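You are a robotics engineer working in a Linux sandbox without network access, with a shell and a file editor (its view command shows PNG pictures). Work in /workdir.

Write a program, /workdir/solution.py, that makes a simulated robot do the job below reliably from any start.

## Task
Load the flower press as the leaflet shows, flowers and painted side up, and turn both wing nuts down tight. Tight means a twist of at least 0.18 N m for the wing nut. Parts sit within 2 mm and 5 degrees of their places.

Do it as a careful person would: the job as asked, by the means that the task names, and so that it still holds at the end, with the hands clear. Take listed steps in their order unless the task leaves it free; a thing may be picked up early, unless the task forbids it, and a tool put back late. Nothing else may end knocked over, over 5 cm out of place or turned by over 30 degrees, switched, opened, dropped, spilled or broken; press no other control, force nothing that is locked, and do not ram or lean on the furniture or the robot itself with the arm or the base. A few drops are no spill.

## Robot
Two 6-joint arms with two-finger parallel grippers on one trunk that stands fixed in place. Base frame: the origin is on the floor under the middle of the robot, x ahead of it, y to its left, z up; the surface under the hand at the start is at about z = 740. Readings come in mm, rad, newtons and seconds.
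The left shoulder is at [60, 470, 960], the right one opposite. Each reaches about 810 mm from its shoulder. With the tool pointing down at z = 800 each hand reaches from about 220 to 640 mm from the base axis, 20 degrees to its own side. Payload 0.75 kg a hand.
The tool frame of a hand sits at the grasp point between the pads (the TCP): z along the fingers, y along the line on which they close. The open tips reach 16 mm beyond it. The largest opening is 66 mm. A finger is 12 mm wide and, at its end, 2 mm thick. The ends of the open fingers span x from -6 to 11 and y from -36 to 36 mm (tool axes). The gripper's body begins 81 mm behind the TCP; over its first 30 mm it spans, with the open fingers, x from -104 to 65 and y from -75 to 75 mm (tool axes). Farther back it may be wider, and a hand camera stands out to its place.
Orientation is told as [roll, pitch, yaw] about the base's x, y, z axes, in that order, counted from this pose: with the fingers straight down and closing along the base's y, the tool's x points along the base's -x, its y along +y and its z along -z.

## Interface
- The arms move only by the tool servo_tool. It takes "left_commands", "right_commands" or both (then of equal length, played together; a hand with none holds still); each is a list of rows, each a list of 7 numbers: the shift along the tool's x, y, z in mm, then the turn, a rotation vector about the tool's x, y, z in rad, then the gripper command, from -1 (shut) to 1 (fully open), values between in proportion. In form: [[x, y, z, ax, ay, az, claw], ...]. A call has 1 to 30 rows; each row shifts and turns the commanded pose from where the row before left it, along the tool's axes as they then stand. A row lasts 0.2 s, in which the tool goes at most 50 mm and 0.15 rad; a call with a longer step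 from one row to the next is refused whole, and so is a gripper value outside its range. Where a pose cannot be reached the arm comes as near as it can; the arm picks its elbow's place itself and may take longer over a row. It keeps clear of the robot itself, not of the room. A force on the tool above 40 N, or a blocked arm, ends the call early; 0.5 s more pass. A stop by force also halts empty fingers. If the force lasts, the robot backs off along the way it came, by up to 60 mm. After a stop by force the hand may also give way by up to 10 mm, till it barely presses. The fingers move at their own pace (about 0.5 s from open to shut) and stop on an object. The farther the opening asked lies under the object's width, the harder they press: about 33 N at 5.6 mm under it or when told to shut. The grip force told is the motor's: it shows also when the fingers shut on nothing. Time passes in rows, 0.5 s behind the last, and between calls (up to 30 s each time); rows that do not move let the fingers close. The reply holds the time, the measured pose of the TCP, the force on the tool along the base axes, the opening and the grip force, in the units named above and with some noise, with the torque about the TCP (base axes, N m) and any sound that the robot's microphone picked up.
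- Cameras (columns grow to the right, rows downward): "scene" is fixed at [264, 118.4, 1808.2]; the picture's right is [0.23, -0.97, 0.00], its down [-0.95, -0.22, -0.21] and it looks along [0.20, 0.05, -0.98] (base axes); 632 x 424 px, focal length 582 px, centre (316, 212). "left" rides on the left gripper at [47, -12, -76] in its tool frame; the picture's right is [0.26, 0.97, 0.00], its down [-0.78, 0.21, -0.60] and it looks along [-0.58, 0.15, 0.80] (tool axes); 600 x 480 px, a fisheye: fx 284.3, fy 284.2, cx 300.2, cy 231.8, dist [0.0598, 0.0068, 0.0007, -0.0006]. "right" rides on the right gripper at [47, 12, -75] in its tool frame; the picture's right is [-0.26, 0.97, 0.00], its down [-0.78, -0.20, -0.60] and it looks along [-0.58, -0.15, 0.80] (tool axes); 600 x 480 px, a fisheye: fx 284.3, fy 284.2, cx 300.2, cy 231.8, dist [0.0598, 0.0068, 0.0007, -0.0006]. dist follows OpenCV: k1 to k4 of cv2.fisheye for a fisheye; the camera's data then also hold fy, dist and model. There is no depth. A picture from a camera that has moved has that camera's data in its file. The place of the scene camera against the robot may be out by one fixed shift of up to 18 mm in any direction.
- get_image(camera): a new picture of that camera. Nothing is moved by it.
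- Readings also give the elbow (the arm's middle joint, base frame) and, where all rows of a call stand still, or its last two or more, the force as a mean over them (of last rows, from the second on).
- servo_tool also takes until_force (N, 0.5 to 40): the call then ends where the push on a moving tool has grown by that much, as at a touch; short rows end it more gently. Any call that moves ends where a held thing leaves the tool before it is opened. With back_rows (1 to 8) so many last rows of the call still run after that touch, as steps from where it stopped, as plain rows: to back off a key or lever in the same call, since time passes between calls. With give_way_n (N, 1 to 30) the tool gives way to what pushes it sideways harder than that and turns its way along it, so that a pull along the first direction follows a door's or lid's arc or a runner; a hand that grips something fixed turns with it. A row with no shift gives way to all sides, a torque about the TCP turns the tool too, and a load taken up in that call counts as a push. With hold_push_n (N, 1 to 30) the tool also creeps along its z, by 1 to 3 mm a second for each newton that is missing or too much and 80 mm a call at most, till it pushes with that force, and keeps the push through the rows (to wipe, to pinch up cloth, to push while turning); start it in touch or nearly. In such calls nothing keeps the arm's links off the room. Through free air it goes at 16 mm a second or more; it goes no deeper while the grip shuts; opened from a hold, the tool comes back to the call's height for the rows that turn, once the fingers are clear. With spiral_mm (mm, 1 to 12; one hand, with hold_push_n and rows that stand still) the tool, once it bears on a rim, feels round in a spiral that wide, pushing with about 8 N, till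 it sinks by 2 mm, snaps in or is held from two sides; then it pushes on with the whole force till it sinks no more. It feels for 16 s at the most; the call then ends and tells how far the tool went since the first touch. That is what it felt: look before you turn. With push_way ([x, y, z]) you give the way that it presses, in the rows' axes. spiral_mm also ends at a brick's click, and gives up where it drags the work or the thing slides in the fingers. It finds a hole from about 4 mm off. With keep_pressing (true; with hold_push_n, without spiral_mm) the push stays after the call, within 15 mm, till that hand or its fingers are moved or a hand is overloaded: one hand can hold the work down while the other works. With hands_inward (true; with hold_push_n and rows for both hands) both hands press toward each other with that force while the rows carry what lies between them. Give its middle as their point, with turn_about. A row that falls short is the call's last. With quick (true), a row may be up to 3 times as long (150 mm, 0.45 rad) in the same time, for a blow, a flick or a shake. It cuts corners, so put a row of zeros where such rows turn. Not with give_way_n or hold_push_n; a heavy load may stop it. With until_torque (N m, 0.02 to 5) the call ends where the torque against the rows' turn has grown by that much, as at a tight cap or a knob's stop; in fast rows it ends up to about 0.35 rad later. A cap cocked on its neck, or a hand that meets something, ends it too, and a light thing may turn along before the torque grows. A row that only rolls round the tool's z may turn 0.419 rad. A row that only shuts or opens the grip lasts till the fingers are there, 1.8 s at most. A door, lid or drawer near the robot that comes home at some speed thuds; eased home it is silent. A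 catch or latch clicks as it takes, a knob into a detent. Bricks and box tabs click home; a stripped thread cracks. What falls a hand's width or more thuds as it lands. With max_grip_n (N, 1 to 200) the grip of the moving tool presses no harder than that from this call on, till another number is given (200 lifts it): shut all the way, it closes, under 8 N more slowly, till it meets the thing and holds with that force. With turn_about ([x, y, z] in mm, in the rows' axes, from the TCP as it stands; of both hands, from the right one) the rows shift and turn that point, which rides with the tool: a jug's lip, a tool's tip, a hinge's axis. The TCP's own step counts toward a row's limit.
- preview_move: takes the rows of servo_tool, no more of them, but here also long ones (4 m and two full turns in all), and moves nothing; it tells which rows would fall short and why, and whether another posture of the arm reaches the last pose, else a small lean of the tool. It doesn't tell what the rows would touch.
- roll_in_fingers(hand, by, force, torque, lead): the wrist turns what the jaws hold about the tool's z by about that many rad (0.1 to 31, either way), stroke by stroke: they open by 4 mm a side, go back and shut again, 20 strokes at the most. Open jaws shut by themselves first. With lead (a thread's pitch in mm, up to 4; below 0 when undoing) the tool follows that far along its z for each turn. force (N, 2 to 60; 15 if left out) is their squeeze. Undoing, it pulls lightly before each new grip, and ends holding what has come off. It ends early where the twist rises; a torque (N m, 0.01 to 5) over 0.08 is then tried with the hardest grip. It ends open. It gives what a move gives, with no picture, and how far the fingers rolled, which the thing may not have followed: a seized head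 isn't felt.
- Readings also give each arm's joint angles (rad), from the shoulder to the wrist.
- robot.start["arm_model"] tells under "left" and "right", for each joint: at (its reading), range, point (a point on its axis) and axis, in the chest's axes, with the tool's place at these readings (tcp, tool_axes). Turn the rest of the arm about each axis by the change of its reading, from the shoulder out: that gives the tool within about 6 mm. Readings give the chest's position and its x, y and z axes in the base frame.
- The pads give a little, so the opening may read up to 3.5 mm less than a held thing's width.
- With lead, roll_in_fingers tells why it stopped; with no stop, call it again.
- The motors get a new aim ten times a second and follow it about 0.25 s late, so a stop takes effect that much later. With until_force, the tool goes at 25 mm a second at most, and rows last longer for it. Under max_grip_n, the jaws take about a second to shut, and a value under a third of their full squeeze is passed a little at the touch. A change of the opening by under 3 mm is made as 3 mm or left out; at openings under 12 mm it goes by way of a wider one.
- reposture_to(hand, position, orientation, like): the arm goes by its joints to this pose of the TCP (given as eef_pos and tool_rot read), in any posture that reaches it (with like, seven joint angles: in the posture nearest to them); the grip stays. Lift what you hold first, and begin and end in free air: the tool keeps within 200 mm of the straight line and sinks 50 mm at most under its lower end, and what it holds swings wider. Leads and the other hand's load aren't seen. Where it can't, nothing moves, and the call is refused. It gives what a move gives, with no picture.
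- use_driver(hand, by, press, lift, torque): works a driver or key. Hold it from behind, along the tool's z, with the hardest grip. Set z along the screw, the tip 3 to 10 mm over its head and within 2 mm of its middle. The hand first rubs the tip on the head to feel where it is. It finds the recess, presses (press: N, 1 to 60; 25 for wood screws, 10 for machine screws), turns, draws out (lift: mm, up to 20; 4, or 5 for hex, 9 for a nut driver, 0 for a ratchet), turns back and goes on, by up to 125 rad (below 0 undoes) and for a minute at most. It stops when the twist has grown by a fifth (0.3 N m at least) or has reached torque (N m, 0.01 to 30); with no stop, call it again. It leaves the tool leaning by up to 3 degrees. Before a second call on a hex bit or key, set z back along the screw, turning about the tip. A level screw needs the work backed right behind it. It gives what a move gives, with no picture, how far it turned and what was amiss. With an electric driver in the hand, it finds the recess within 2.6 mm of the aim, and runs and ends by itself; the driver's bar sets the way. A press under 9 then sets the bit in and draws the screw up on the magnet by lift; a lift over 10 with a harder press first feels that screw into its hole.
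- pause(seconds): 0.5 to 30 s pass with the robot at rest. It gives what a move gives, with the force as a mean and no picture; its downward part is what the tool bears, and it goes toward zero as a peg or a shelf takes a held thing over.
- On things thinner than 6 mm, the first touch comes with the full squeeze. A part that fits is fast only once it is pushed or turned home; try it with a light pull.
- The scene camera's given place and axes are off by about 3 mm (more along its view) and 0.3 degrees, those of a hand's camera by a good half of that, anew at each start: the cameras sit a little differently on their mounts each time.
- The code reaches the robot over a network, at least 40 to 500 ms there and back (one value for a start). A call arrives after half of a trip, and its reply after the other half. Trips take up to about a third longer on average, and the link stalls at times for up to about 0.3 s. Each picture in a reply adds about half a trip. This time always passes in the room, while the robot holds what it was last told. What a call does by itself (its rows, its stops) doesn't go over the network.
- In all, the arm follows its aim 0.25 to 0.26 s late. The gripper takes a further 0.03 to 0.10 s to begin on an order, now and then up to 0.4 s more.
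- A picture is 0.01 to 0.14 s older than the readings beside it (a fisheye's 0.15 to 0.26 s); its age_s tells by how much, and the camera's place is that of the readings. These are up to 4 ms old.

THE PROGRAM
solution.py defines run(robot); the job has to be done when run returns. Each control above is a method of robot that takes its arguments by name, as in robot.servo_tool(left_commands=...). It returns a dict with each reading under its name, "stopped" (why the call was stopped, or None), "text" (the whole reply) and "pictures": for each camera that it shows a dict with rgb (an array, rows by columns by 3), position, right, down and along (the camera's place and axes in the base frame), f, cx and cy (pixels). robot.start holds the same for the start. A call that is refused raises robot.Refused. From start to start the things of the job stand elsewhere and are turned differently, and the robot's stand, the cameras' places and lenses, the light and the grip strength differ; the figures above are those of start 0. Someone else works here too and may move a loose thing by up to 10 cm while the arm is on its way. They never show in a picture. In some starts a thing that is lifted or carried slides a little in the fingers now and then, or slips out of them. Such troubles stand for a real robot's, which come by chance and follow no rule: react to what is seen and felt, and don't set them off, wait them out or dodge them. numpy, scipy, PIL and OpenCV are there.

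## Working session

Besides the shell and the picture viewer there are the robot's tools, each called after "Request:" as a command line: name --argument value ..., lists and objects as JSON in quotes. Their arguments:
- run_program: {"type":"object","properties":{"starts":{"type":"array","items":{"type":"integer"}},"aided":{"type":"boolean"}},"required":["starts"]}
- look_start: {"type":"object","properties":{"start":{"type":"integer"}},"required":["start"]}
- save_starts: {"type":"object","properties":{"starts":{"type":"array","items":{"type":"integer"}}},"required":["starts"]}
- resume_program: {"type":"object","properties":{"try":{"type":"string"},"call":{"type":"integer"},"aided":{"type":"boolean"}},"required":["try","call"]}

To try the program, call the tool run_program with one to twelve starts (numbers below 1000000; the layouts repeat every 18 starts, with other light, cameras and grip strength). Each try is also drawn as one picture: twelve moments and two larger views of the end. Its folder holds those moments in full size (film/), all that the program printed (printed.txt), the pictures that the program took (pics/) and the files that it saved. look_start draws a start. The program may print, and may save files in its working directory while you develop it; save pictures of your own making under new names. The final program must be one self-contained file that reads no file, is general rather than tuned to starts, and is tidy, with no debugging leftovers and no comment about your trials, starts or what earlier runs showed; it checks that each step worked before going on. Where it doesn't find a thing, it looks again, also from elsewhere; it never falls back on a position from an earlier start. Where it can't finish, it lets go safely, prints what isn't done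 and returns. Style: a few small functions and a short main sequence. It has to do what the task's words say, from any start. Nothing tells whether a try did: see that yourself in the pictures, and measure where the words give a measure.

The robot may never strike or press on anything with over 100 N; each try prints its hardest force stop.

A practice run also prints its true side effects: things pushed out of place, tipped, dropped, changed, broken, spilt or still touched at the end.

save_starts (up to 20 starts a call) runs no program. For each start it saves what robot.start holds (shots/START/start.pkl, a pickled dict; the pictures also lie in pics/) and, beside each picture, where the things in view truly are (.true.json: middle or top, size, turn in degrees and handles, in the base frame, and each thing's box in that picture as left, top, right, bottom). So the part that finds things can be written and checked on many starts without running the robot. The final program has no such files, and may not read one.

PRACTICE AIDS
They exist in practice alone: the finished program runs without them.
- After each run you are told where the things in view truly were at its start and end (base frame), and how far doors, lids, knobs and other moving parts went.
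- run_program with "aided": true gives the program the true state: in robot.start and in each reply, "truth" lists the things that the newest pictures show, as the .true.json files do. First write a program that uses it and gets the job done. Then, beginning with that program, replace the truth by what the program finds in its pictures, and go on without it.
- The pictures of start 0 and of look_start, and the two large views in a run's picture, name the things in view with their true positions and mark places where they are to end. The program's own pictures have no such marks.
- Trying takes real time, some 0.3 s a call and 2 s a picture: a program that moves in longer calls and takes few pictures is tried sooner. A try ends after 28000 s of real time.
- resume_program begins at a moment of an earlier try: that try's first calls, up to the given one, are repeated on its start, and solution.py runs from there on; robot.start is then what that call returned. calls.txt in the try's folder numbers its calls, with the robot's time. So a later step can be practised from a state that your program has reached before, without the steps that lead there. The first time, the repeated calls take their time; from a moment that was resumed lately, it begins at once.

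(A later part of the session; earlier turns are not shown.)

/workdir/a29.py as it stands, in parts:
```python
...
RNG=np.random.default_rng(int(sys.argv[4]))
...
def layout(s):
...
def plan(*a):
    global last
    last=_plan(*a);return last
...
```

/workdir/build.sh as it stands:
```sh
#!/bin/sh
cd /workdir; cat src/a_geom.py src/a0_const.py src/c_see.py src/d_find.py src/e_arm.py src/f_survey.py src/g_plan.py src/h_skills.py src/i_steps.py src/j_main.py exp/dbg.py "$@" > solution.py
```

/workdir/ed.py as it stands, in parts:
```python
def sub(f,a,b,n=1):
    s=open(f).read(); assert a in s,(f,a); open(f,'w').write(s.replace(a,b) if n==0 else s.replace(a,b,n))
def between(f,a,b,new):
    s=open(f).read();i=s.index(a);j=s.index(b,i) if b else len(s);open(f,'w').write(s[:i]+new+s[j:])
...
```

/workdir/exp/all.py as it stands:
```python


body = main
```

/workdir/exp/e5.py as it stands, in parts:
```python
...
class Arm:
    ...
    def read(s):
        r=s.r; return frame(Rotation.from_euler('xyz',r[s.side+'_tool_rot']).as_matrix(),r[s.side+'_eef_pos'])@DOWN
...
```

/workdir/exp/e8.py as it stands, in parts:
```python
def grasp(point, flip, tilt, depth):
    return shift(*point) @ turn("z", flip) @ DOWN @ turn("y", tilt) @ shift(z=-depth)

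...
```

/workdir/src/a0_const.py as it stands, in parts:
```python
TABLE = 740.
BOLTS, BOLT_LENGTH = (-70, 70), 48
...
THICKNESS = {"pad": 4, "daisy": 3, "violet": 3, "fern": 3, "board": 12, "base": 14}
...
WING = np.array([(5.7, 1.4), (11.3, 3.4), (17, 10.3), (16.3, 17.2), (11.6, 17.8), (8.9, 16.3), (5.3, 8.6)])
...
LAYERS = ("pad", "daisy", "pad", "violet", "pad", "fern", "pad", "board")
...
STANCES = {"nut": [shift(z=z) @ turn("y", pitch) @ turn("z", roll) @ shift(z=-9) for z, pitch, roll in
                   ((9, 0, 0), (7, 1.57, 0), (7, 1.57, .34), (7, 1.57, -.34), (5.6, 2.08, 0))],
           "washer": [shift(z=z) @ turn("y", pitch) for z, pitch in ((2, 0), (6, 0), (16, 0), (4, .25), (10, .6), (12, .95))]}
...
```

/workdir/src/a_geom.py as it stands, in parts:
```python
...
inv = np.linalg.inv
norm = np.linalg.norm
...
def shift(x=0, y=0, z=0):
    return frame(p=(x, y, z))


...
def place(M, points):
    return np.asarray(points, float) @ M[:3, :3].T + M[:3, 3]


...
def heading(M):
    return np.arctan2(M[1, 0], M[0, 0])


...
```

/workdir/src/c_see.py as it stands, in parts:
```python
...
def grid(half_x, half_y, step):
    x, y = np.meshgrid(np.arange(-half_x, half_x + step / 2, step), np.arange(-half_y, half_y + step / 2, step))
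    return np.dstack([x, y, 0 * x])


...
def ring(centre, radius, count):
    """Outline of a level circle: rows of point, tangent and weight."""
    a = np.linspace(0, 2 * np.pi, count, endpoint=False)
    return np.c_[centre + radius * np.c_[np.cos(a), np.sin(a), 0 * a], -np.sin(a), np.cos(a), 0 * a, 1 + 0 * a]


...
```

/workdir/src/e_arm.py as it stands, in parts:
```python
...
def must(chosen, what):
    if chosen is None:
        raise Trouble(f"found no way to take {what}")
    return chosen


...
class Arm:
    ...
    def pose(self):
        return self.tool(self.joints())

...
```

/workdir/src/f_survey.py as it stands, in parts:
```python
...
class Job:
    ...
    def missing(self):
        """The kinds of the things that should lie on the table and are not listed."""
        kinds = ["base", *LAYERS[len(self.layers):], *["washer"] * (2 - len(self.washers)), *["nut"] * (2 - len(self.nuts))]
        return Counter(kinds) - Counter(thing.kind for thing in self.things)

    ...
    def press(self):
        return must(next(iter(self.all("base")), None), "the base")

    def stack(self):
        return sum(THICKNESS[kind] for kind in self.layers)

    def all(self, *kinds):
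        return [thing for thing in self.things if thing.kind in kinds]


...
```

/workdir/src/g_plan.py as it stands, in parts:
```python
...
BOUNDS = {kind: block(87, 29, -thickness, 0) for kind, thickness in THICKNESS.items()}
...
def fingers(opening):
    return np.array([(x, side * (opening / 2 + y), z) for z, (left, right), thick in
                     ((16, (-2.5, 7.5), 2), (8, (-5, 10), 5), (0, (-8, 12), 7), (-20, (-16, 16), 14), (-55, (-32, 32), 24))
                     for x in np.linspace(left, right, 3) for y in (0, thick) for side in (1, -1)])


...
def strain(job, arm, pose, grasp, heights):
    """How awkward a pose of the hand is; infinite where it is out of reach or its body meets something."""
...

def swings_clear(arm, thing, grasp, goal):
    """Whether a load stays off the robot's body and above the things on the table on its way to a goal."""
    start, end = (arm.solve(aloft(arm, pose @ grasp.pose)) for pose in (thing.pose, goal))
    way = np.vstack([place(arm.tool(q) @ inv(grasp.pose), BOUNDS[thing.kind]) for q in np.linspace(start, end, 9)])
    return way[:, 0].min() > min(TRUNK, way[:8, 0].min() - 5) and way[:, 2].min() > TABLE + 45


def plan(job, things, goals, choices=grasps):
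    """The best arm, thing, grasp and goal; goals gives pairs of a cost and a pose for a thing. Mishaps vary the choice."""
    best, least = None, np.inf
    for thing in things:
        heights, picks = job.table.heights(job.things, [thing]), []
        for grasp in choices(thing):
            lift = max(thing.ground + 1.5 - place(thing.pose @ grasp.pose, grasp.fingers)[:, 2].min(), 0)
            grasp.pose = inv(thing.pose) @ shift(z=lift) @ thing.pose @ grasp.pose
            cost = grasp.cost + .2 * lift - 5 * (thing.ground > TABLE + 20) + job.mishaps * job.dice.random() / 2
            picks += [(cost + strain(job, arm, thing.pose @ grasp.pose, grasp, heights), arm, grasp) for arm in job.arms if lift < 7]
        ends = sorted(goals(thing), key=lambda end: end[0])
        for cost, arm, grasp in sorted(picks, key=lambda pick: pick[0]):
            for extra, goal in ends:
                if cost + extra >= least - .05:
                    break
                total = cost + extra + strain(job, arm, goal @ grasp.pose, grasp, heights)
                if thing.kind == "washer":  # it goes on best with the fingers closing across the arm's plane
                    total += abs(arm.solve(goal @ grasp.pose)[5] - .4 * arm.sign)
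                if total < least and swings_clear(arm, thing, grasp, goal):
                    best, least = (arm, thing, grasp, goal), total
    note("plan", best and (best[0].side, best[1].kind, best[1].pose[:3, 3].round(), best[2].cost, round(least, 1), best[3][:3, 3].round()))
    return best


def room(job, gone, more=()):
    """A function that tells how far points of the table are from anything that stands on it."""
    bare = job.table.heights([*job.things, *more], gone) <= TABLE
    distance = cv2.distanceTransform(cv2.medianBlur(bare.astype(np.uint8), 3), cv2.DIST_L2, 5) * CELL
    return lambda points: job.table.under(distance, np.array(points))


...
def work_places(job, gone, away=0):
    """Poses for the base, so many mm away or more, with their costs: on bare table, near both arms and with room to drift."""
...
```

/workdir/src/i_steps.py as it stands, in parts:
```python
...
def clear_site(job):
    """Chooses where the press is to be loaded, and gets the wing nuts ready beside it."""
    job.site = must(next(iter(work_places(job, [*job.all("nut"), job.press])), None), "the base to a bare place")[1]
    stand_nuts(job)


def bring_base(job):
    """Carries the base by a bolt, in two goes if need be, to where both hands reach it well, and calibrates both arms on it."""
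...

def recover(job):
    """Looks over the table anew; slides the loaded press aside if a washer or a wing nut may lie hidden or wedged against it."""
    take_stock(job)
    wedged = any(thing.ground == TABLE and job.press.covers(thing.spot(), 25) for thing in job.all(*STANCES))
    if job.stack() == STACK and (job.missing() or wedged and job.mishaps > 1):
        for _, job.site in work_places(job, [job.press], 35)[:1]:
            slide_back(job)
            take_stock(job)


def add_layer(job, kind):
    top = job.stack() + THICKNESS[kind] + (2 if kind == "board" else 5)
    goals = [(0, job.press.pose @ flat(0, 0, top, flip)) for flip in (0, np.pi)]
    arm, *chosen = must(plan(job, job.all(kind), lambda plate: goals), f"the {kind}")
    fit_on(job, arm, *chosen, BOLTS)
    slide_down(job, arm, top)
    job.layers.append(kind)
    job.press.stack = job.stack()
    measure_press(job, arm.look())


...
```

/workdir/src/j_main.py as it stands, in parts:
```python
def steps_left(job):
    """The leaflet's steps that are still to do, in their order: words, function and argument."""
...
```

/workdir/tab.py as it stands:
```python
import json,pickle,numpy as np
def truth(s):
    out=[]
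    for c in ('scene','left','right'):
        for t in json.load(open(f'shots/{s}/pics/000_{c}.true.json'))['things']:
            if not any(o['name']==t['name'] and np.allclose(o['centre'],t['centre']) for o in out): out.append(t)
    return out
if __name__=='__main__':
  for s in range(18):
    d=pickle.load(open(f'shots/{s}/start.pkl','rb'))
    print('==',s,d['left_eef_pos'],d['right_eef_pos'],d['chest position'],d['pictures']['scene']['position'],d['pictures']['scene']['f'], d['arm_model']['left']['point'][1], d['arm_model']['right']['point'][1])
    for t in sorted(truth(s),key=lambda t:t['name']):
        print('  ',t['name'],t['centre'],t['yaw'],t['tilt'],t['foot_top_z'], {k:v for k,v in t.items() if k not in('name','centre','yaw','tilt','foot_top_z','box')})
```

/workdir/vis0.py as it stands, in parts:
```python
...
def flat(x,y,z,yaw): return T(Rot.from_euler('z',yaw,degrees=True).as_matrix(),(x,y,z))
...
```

```bash
cd /workdir && cat a154.py; cat ed.py; cat a29.py; ls runs | tail -40; ls runs/036_start197; head -5 runs/036_start197/calls.txt
```

```text
import os,re,collections
for run in('030','032','034'):
  for d in sorted(os.listdir('runs')):
    if not d.startswith(run): continue
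    cur='';out=[];prev=''
    for l in open(f'runs/{d}/notes.txt'):
        if l.startswith('STEP'): cur=' '.join(l.split()[1:3])
        if l.startswith('TROUBLE'): out.append(f'{cur}:{l[8:].strip()[:42]}'+('[L]' if 'left the tool' in prev or 'slip' in prev else ''))
        if l.startswith('stopped'): prev=l
        elif l.startswith(('STEP','plan')): prev=''
    c=[]
    for o in out:
        if c and c[-1][0]==o: c[-1][1]+=1
        else: c.append([o,1])
    print(d,'; '.join(o+(f' x{n}' if n>1 else '') for o,n in c))
def sub(f,a,b,n=1):
    s=open(f).read(); assert a in s,(f,a); open(f,'w').write(s.replace(a,b) if n==0 else s.replace(a,b,n))
def between(f,a,b,new):
    s=open(f).read();i=s.index(a);j=s.index(b,i) if b else len(s);open(f,'w').write(s[:i]+new+s[j:])
K,C,D,E,F,G,H,I,J=[f'/workdir/src/{x}.py' for x in('a0_const','c_see','d_find','e_arm','f_survey','g_plan','h_skills','i_steps','j_main')]
# offline plan check on true layouts
import time,sys
exec(open('/workdir/solution.py').read())
from tab import truth
from dev import NAMES
note=lambda *a:None
RNG=np.random.default_rng(int(sys.argv[4]))
class FakeArm(Arm):
    def __init__(s,side): s.barred=[];s.side=side;s.sign=1 if side=='left' else -1;s.adjust(RNG.normal(size=len(ERRORS))*float(sys.argv[3]))
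def layout(s):
    job=Job.__new__(Job);job.arms=[FakeArm('left'),FakeArm('right')];job.table=Table();job.table.bare[:]=True;job.layers=[];job.things=[];job.mishaps=0;job.dice=RNG;job.washers=set();job.nuts=set();job.strokes=Counter()
    for t in truth(s):
        k=NAMES.get(t['name']);x,y,_=t['centre'];yaw=np.radians(t['yaw']);top=t['foot_top_z'][1]
        def paint(M,hx,hy): 
            m=job.table.bare.astype(np.uint8);cv2.fillConvexPoly(m,np.round(job.table.cells(place(M,np.c_[box(hx,hy),[0]*4]))).astype(np.int32),0);job.table.bare=m>0
        if t['name']=='washer rest': paint(flat(x,y,0,yaw),39,20)
        elif t['name']=='drying rest':
            for o in(-45,45): paint(flat(x,y,0,yaw)@shift(y=o),t['size'][0]/2,5)
        elif k=='nut': job.things.append(Thing(k,flat(x,y,747,yaw+np.pi/2*int(sys.argv[1]))@shift(x=-9)@turn('y',np.pi/2)))
        elif k=='washer': job.things.append(Thing(k,flat(x,y,756,yaw-np.pi/2)))
        else: job.things.append(Thing(k,flat(x,y,754 if k=='base' else 752 if k=='board' else top,yaw)))
    return job
def desc(c):
    a,t,g,goal=c;M=t.pose@g.pose;N=goal@g.pose
    return f'{t.kind}:{a.side[0]}{np.degrees(np.arccos(-M[2,2])):.0f}/{np.degrees(np.arccos(-N[2,2])):.0f}'
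class Done(Exception): pass
def carry(job,*c):
    out.append(desc(c)+str(c[3][:2,3].round().astype(int)));t=c[1];job.table.bare|=job.table.heights([],[t])<=TABLE
    t.pose=flat(*c[3][:2,3],TABLE,heading(c[3])) if t.kind=='nut' and c[3][2,2]>.7 else c[3]
def fit_on(*a): raise Done
move_nut=carry
def measure_press(job,*a): job.press.pose=standing(job.press.pose)
def study(*a): pass
def look_at(*a): pass
def calibrate(*a): pass
_plan=plan
def plan(*a):
    global last
    last=_plan(*a);return last
if __name__=='__main__':
  for s in eval(sys.argv[2]):
    job=layout(s);t0=time.time();out=[]
    for a in job.arms: a.sightings=[]
    steps=[(clear_site,),(bring_base,),*[(add_layer,k) for k in LAYERS],*[(add_washer,b) for b in BOLTS],*[(start_nut,b) for b in BOLTS]]
    for st,*a in steps:
        try: st(job,*a)
        except Trouble as e: out.append(f'FAIL {st.__name__}')
        except Done:
            c=last;job.things.remove(c[1])
            if st is add_layer: job.layers.append(a[0]);job.press.stack=job.stack()
            if st is start_nut: out.append(desc(c))
            if st is add_washer: out.append(desc(c)+"q%.1f,%.2f"%tuple(c[0].solve(c[3]@c[2].pose)[[5,2]]))
    out.append('drift%d'%next((d for d in range(0,30,2) if not workable(job,shift(-d)@job.press.pose)),30)+' gap%.0f'%room(job,[job.press])(place(job.press.pose,grid(85,27,9).reshape(-1,3))).min())
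    print(s,*out,f'{time.time()-t0:.0f}s',flush=True)
031_start131
032_start146
032_start148
032_start150
032_start151
032_start152
032_start153
032_start155
032_start156
032_start158
032_start159
032_start160
032_start161
033_start146
033_start152
033_start155
034_start146
034_start148
034_start156
034_start159
034_start160
034_start162
034_start163
034_start165
034_start167
034_start169
034_start172
034_start175
036_start180
036_start181
036_start182
036_start183
036_start185
036_start186
036_start187
036_start189
036_start191
036_start193
036_start195
036_start197
calls.txt
film.png
notes.txt
printed.txt
solution.py
state_0.pkl
state_123.pkl
state_154.pkl
state_185.pkl
state_223.pkl
state_251.pkl
state_284.pkl
state_322.pkl
state_342.pkl
state_449.pkl
state_554.pkl
state_661.pkl
state_769.pkl
state_881.pkl
state_93.pkl
state_945.pkl
1 3.5 s servo_tool
2 5.4 s servo_tool
3 10.4 s servo_tool
4 10.8 s get_image
5 13.8 s servo_tool
```

```bash
cd /workdir && python a154.py; grep -E "STEP|TROUBLE|plan|groups|stopped" runs/036_start197/notes.txt | cut -c1-220 | tail -40
```

```text
030_start126 tighten 70:found no way to take hold of the press
030_start127 bring_base -:the arm was stopped on its way[L]; tighten -70:the wing nut is not on its bolt[L]
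030_start129 clear_site -:the wing nut is not where it was put; tighten 70:found no way to take hold of the press
030_start131 
030_start132 start_nut 70:the nut is not where it was x6
030_start133 clear_site -:the nut did not come up[L]; add_washer 70:the washer did not go onto the press; start_nut -70:the nut did not go onto the press; start_nut -70:the nut is not in the fingers; start_nut -70:the wing nut is not on its bolt x2; start_nut -70:found no way to take a wing nut x2
030_start135 add_layer pad:the pad is not in the fingers; add_layer pad:found no way to take the pad x5
030_start136 clear_site -:the nut did not come up[L]; add_layer fern:the fingers missed the fern; start_nut 70:the nut is not where it was
030_start139 
030_start140 clear_site -:the nut did not come up[L]; add_washer -70:the washer does not lie around its bolt; add_washer 70:found no way to take a washer; add_washer 70:the washer is not in the fingers; start_nut -70:the fingers missed the nut x2
030_start142 clear_site -:the nut is not where it was; clear_site -:the arm was stopped on its way[L]; bring_base -:the base is not in the fingers; bring_base -:the arm was stopped on its way[L]; start_nut 70:the arm was stopped on its way[L]; start_nut 70:the nut is not in the fingers
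030_start143 tighten -70:the press is not where it was[L]; tighten -70:the arm was stopped on its way; tighten -70:the wing nut is not on its bolt x4
032_start146 add_washer -70:the washer is not in the fingers
032_start148 clear_site -:the nut did not come up[L]
032_start150 bring_base -:the base is not in the fingers x2
032_start151 add_washer -70:the washer did not go onto the press
032_start152 
032_start153 
032_start155 
032_start156 
032_start158 clear_site -:the nut did not come up[L]
032_start159 clear_site -:the hand was stopped on its way to the nut x6; add_layer violet:the violet did not come up[L]
032_start160 clear_site -:the fingers missed the nut[L]; start_nut 70:the nut did not go onto the press; tighten -70:found no way to take the press x7
032_start161 
034_start146 clear_site -:the fingers missed the nut[L]; clear_site -:the hand was stopped on its way to the nut; add_layer violet:the arm was stopped on its way[L]; add_layer pad:the pad did not come up[L]; add_layer board:the arm was stopped on its way[L]
034_start148 clear_site -:the nut did not come up[L]
034_start156 add_washer -70:the washer is not in the fingers
034_start159 
034_start160 add_washer -70:the washer is not in the fingers
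034_start162 
034_start163 clear_site -:the hand was stopped on its way to the nut; add_layer pad:the pad did not come up[L]; add_washer -70:the bolts do not show as they should; add_washer -70:the washer is not in the fingers; add_washer 70:found no way to take a washer x8
034_start165 bring_base -:the arm was stopped on its way[L]; add_washer -70:the washer does not lie around its bolt; add_washer 70:found no way to take a washer; add_washer 70:the fingers missed the washer; add_washer 70:the washer did not go onto the press; add_washer 70:the hand was stopped on its way to the was; add_washer 70:the fingers missed the washer; add_washer 70:found no way to take a washer x3
034_start167 add_layer pad:the bolts do not show as they should; add_layer pad:the pad did not go onto the press x3; start_nut 70:the arm was stopped on its way[L]; start_nut 70:found no way to take a wing nut x7
034_start169 
034_start172 
034_start175 
plan ('right', 'fern', array([386., -99., 757.]), 1.0, np.float64(1.2), array([272.,  41., 780.]))
stopped right stopped in row 19 (right hand): the held thing left the tool; the commanded pose is now the measured one []
TROUBLE the arm was stopped on its way
groups {'fern': 1} [('base', 0.82, 271.0, 41.0, 754.0), ('board', 0.95, 679.0, -394.0, 752.0), ('pad', 0.89, 503.0, 255.0, 758.0), ('nut', 0.7, 608.0, 125.0, 747.0), ('washer', 0.84, 450.0, 27.0, 756.0), ('washer', 0.85,
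groups {} [('nut', 0.7, 608.0, 125.0, 747.0), ('washer', 0.84, 450.0, 27.0, 756.0), ('washer', 0.85, 399.0, 83.0, 755.0), ('nut', 0.59, 323.0, 218.0, 740.0), ('base', 0.82, 271.0, 41.0, 754.0), ('board', 0.95, 679.0, -39
STEP add_layer fern t 1024.4 call 431
plan ('right', 'fern', array([330.,  26., 741.]), 0.0, np.float64(13.6), array([271.,  41., 780.]))
stopped right stopped in row 4 (right hand): the force on the tool passed its limit at 47 N (the readings are from after the stop); the commanded pose is now the measured one []
TROUBLE the hand was stopped on its way to the fern
groups {'fern': 1} [('base', 0.88, 271.0, 42.0, 754.0), ('board', 0.95, 678.0, -394.0, 752.0), ('pad', 0.9, 503.0, 255.0, 758.0), ('nut', 0.7, 608.0, 126.0, 747.0), ('washer', 0.85, 450.0, 27.0, 756.0), ('washer', 0.87, 
groups {} [('nut', 0.7, 608.0, 126.0, 747.0), ('washer', 0.85, 450.0, 27.0, 756.0), ('washer', 0.87, 399.0, 84.0, 756.0), ('nut', 0.58, 323.0, 218.0, 740.0), ('base', 0.88, 271.0, 42.0, 754.0), ('board', 0.95, 678.0, -39
STEP add_layer fern t 1295.2 call 538
plan ('right', 'fern', array([332.,  27., 743.]), 0.4444444444444444, np.float64(13.1), array([271.,  42., 780.]))
stopped right stopped in row 5 (right hand): the force on the tool passed its limit at 40 N (the readings are from after the stop); the commanded pose is now the measured one []
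TROUBLE the hand was stopped on its way to the fern
groups {'fern': 1} [('base', 0.84, 272.0, 44.0, 754.0), ('board', 0.95, 678.0, -393.0, 752.0), ('pad', 0.88, 502.0, 255.0, 758.0), ('nut', 0.63, 608.0, 126.0, 747.0), ('washer', 0.85, 450.0, 27.0, 755.0), ('washer', 0.85
groups {} [('nut', 0.63, 608.0, 126.0, 747.0), ('washer', 0.85, 450.0, 27.0, 755.0), ('washer', 0.85, 399.0, 83.0, 756.0), ('nut', 0.59, 322.0, 218.0, 740.0), ('base', 0.84, 272.0, 44.0, 754.0), ('board', 0.95, 678.0, -3
STEP add_layer fern t 1569.5 call 643
plan ('right', 'fern', array([331.,  26., 741.]), 0.0, np.float64(13.7), array([272.,  44., 780.]))
stopped right stopped in row 6 (right hand): the force on the tool passed its limit at 54 N (the readings are from after the stop); the commanded pose is now the measured one []
TROUBLE the hand was stopped on its way to the fern
groups {'fern': 1} [('base', 0.68, 267.0, 42.0, 754.0), ('board', 0.95, 678.0, -393.0, 751.0), ('pad', 0.91, 502.0, 255.0, 758.0), ('nut', 0.63, 608.0, 125.0, 747.0), ('washer', 0.88, 451.0, 27.0, 756.0), ('washer', 0.86
groups {} [('nut', 0.63, 608.0, 125.0, 747.0), ('washer', 0.88, 451.0, 27.0, 756.0), ('washer', 0.86, 399.0, 84.0, 756.0), ('nut', 0.64, 322.0, 218.0, 740.0), ('base', 0.68, 267.0, 42.0, 754.0), ('board', 0.95, 678.0, -3
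STEP add_layer fern t 1840.3 call 749
plan ('left', 'fern', array([335.,  27., 742.]), 1.0, np.float64(4.1), array([267.,  42., 780.]))
TROUBLE the fingers missed the fern
groups {'fern': 1} [('base', 0.72, 254.0, 39.0, 754.0), ('board', 0.95, 679.0, -394.0, 751.0), ('pad', 0.89, 502.0, 255.0, 758.0), ('nut', 0.72, 608.0, 125.0, 747.0), ('washer', 0.85, 450.0, 27.0, 756.0), ('washer', 0.87
groups {} [('nut', 0.72, 608.0, 125.0, 747.0), ('washer', 0.85, 450.0, 27.0, 756.0), ('washer', 0.87, 399.0, 84.0, 756.0), ('nut', 0.67, 322.0, 218.0, 740.0), ('base', 0.72, 254.0, 39.0, 754.0), ('board', 0.95, 679.0, -3
STEP add_layer fern t 2112.4 call 857
plan ('left', 'fern', array([322.,  19., 743.]), 1.0, np.float64(4.0), array([254.,  39., 780.]))
TROUBLE the fingers missed the fern
groups {} [('base', 0.7, 231.0, 43.0, 754.0), ('board', 0.94, 679.0, -393.0, 751.0), ('pad', 0.89, 502.0, 255.0, 758.0), ('fern', 0.83, 297.0, 3.0, 738.0), ('nut', 0.72, 608.0, 126.0, 747.0), ('washer', 0.83, 450.0, 27.0
STEP add_layer fern t 2335.1 call 940
plan ('left', 'base', array([231.,  43., 754.]), 0.0, np.float64(0.1), array([277.,  45., 754.]))
TROUBLE the base is not where it was
groups {} [('base', 0.7, 231.0, 42.0, 754.0), ('board', 0.95, 678.0, -393.0, 751.0), ('pad', 0.89, 502.0, 255.0, 758.0), ('fern', 0.84, 297.0, 8.0, 739.0), ('nut', 0.73, 608.0, 126.0, 747.0), ('washer', 0.87, 451.0, 28.0
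STEP add_layer fern t 2501.5 call 1005
plan ('left', 'base', array([231.,  42., 754.]), 0.0, np.float64(0.0), array([277.,  45., 754.]))
plan None
TROUBLE found no way to take the fern
```

```bash
cd /workdir && cat runs/03[0246]_*/notes.txt | grep "^plan (" | python -c "
import sys,re,collections,numpy as np
d=collections.defaultdict(list)
for l in sys.stdin:
    k=l.split(',')[1].strip()
    m=re.search(r'\]\), (?:np.float64\()?([-\d.e]+)\)?, (?:np.float\d\d\()?([-\d.]+)',l)
    d[k].append(float(m.group(2)))
for k,v in d.items(): print(k,len(v),np.percentile(v,[0,50,90,97,100]).round(1))
"; ls runs/036_start195 runs/036_start181 runs/036_start187 runs/034_start167
```

```text
'nut' 333 [-4.4  0.5  3.7  6.9 20.7]
'base' 85 [0.  0.3 4.4 5.4 5.9]
'pad' 187 [0.  0.2 1.5 1.8 2.9]
'daisy' 47 [0.  0.2 0.6 0.7 0.8]
'violet' 47 [0.9 1.4 1.8 2.  2. ]
'fern' 51 [ 1.   2.3  5.4 13.4 13.7]
'board' 44 [0.  0.  0.2 1.8 2.2]
'washer' 109 [-4.4  3.   3.6  4.5 12.6]
runs/034_start167:
calls.txt
film.png
notes.txt
printed.txt
solution.py
state_0.pkl
state_1323.pkl
state_1676.pkl
state_186.pkl
state_2025.pkl
state_215.pkl
state_2374.pkl
state_243.pkl
state_2720.pkl
state_274.pkl
state_306.pkl
state_3078.pkl
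state_337.pkl
state_370.pkl
state_405.pkl
state_413.pkl
state_523.pkl
state_622.pkl
state_725.pkl
state_821.pkl
state_857.pkl
state_886.pkl
state_912.pkl
state_943.pkl
state_958.pkl
state_96.pkl

runs/036_start181:
calls.txt
film.png
notes.txt
printed.txt
solution.py
state_0.pkl
state_104.pkl
state_228.pkl
state_255.pkl
state_285.pkl
state_319.pkl
state_357.pkl
state_393.pkl
state_424.pkl
state_458.pkl
state_489.pkl
state_523.pkl
state_551.pkl
state_565.pkl
state_664.pkl
state_696.pkl
state_711.pkl
state_784.pkl
state_94.pkl

runs/036_start187:
calls.txt
film.png
notes.txt
printed.txt
solution.py
state_0.pkl
state_1415.pkl
state_1416.pkl
state_171.pkl
state_237.pkl
state_268.pkl
state_306.pkl
state_326.pkl
state_429.pkl
state_463.pkl
state_497.pkl
state_529.pkl
state_576.pkl
state_617.pkl
state_652.pkl
state_670.pkl
state_93.pkl

runs/036_start195:
calls.txt
film.png
notes.txt
printed.txt
solution.py
state_0.pkl
state_1101.pkl
state_1441.pkl
state_154.pkl
state_1552.pkl
state_181.pkl
state_215.pkl
state_245.pkl
state_274.pkl
state_310.pkl
state_340.pkl
state_377.pkl
state_413.pkl
state_451.pkl
state_467.pkl
state_574.pkl
state_603.pkl
state_617.pkl
state_730.pkl
state_743.pkl
state_92.pkl
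```

```bash
cd /workdir
cat > e15.py <<'E'
from ed import *
sub(G,"(-20, (-16, 16), 14), (-55, (-32, 32), 24))","(-20, (-16, 16), 14), (-33, (-22, 22), 18), (-55, (-32, 32), 24))")
sub(G,'''def swings_clear(''','''def meets(press, pose, grasp):
    """Whether the fingers meet the press on their way to a pose."""
    x, y, z = np.vstack([place(inv(press.pose) @ pose @ shift(z=-back), grasp.fingers) for back in (0, 20, 40)]).T
    return np.any((abs(x) < 88) & (abs(y) < 30) & (z < press.stack))


def swings_clear(''')
sub(G,'''            picks += [(cost + strain(job, arm, thing.pose @ grasp.pose, grasp, heights), arm, grasp) for arm in job.arms if lift < 7]
''','''            if lift < 7 and not meets(job.press, thing.pose @ grasp.pose, grasp):
                picks += [(cost + strain(job, arm, thing.pose @ grasp.pose, grasp, heights), arm, grasp) for arm in job.arms]
''')
between(I,"def recover(job):","def add_layer(",'''def recover(job):
    """Looks over the table anew. The press gets another place if it may hide a part or keep the fingers from one."""
    take_stock(job)
    if job.mishaps > 2 or job.missing() or not all(plan(job, [thing], lambda thing: [(0, thing.pose)]) for thing in job.things):
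        job.site = next((pose for _, pose in work_places(job, [job.press], 35)), job.site)


''')
E
python e15.py && ./build.sh exp/all.py && cat > a160.py <<'E'
# offline: parts dropped beside the press -> is the recovery plan feasible?
import sys,copy
sys.argv=['',0,sys.argv[1],'0.5',sys.argv[2]]
src=open('a29.py').read().split("if __name__")[0]
exec(src)
def take_stock(job): pass
def outline_pts(t):
    b=BOUNDS[t.kind]; 
    if t.kind in THICKNESS: return place(t.pose,grid(85,27,3).reshape(-1,3))
    if t.kind=='washer': return place(t.pose,ring(0,9,20)[:,:3])
    return place(t.pose,np.vstack([ring(0,7,12)[:,:3],[(0,s*y,z) for y,z in WING for s in(1,-1)]]))
def gap(P,t):
    p=abs(place(inv(P),outline_pts(t))[:,:2])-(85,27)
    return np.where((p<0).all(1),p.max(1),norm(np.maximum(p,0),axis=1)).min()
def slide_back(job):
    if norm((job.press.pose - job.site)[:2, 3]) > 25:
        must(plan(job,[job.press],lambda p:[(0,job.site)]),'press')
        a,b=job.press.pose,job.site
        g=min(gap(flat(*(a+(b-a)*t)[:3,3],heading(a)+(heading(b)-heading(a))*t),T) for t in np.linspace(0,1,11))
        log.append(f'slide{(b-a)[:2,3].round().astype(int)}y{heading(b)-heading(a):.1f} g{g:.0f}>{gap(b,T):.0f}')
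        job.press.pose=job.site
for s in eval(sys.argv[2]):
    job=layout(s);out=[]
    for a in job.arms: a.sightings=[]
    clear_site(job);bring_base(job)
    print(s,'site',job.site[:2,3],'nograsp',[t.kind for t in job.things if not plan(job,[t],lambda t:[(0,t.pose)])],flush=True)
    base=job
    for n in (int(RNG.integers(0,4)),int(RNG.integers(4,8)),8,9):
        job=copy.deepcopy(base);job.snug=set();job.tight=set()
        for k in LAYERS[:n]: job.things.remove(job.all(k)[0]);job.layers.append(k)
        job.press.stack=job.stack()
        if n==9: job.washers=set(BOLTS);job.things=[t for t in job.things if t.kind!='washer']
        T=job.all((*LAYERS,'washer','nut')[n])[0]
        while True:
            p=place(job.press.pose,(RNG.uniform(-180,180),RNG.uniform(-90,30),0));yaw=RNG.uniform(0,7) if n>7 else np.pi/2+RNG.normal()*.3
            T.pose=flat(*p[:2],TABLE,yaw)@(STANCES[T.kind][RNG.integers(0,5) if n==9 else 0] if n>7 else shift(z=THICKNESS[T.kind]))
            if 0<gap(job.press.pose,T)<12 and room(job,[T,job.press])(outline_pts(T)).min()>0 or RNG.random()<.001: break
        if not 0<gap(job.press.pose,T)<12: continue
        log=[]
        for job.mishaps in range(1,5):
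            try:
                recover(job);slide_back(job);_,st,a=steps_left(job)[0];st(job,a)
            except Trouble as e: log.append('NO')
            except Done:
                log.append('ok' if last[1] is T or plan(job,[T],lambda t:[(0,t.pose)]) else 'other')
                if log[-1]=='ok': break
        print('  ',n,T.kind,(p-base.press.pose[:3,3])[:2].round(),*log,flush=True)
E
(timeout 500 python a160.py "range(0,18,2)" 1 > o1.txt 2>&1 &) ; timeout 500 python a160.py "range(1,18,2)" 2 > o2.txt 2>&1; sleep 10; cat o1.txt o2.txt
```

```text
0 site [261.   0.] nograsp []
   1 daisy [  13. -178.] ok
   4 pad [ 81. -22.] ok
   8 washer [ -21. -105.] ok
   9 nut [39. 83.] slide[  4 -60]y0.0 g2>46 ok
2 site [277.   0.] nograsp []
   0 pad [87. 35.] ok
   6 pad [ 10. 179.] ok
   8 washer [ 38. -54.] slide[-16  60]y0.0 g2>31 ok
   9 nut [ 26. 100.] ok
4 site [277.   0.] nograsp []
   2 pad [  2. 175.] ok
   7 board [ 70. -42.] ok
   8 washer [ 45. -52.] ok
   9 nut [46. 26.] slide[-20  30]y0.0 g5>25 ok
6 site [277.   0.] nograsp []
   0 pad [-19. 178.] ok
   5 fern [ 61. 109.] ok
   8 washer [ 47. -32.] ok
   9 nut [  31. -104.] ok
8 site [273.   0.] nograsp []
   0 pad [ 81. -64.] ok
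   6 pad [  -9. -178.] ok
   8 washer [  16. -102.] ok
   9 nut [ 45. 106.] ok
10 site [277.   0.] nograsp []
   2 pad [78. 16.] ok
   6 pad [  1. 178.] ok
   8 washer [-4. 95.] ok
   9 nut [  1. 112.] slide[ 20 -30]y0.0 g10>40 ok
12 site [281.   0.] nograsp []
   1 daisy [64. 36.] ok
   7 board [ 59. -71.] ok
   8 washer [ 1. 97.] ok
   9 nut [  25. -103.] slide[-12  45]y0.1 g8>53 ok
14 site [277.   0.] nograsp []
   2 pad [  46. -136.] ok
   4 pad [55. 86.] ok
   8 washer [ 37. -56.] slide[-8 75]y0.0 g1>41 ok
   9 nut [ 41. -20.] slide[-20 -30]y0.0 g2>22 ok
1 site [277.   0.] nograsp []
   1 daisy [  23. -148.] ok
   7 board [ 56. 105.] ok
   8 washer [ 37. -98.] ok
   9 nut [ 46. 106.] slide[ -8 -45]y0.0 g12>56 ok
3 site [261.   0.] nograsp []
   3 violet [69. 75.] ok
   5 fern [ 23. 175.] ok
   8 washer [  26. -102.] ok
   9 nut [ 52. -53.] ok
5 site [277.   0.] nograsp []
   1 daisy [  63. -169.] ok
   6 pad [  52. -175.] ok
   8 washer [ -5. 101.] ok
   9 nut [ -2. 103.] ok
7 site [277.   0.] nograsp []
   0 pad [82. 91.] ok
   4 pad [81. -3.] ok
   8 washer [45.  6.] ok
   9 nut [50. 80.] slide[ -8 -45]y0.0 g6>40 ok
9 site [261. -45.] nograsp []
   1 daisy [ -14. -176.] slide[-4 45]y0.0 g2>47 NO slide[ 20 -30]y0.0 g17>17 NO slide[-20  30]y0.0 g17>47 NO slide[ 20 -30]y0.0 g17>17 NO
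   5 fern [ 21. 171.] ok
   8 washer [ 37. -63.] slide[-4 60]y0.0 g1>32 ok
   9 nut [45. 30.] ok
11 site [277.   0.] nograsp []
   0 pad [68. 43.] ok
   6 pad [ 29. 179.] ok
   8 washer [ 42. -99.] ok
   9 nut [54. 44.] ok
13 site [277.   0.] nograsp []
   2 pad [93. 32.] ok
   4 pad [ 77. 122.] ok
   8 washer [ 41. -34.] ok
   9 nut [  0. -99.] slide[40 15]y0.4 g1>37 ok
15 site [261.  30.] nograsp []
   3 violet [ -32. -173.] slide[-4 45]y0.1 g4>46 NO slide[ 20 -30]y0.0 g19>19 NO slide[-20  30]y0.0 g19>46 NO slide[ 20 -30]y0.0 g19>19 NO
   4 pad [ -8. 163.] ok
   8 washer [ 43. -45.] ok
   9 nut [ -8. -95.] slide[ 56 -30]y0.4 g-7>40 ok
17 site [277.  45.] nograsp []
   1 daisy [ 28. 174.] ok
   6 pad [73.  1.] ok
   8 washer [   6. -103.] ok
   9 nut [  24. -100.] ok
```

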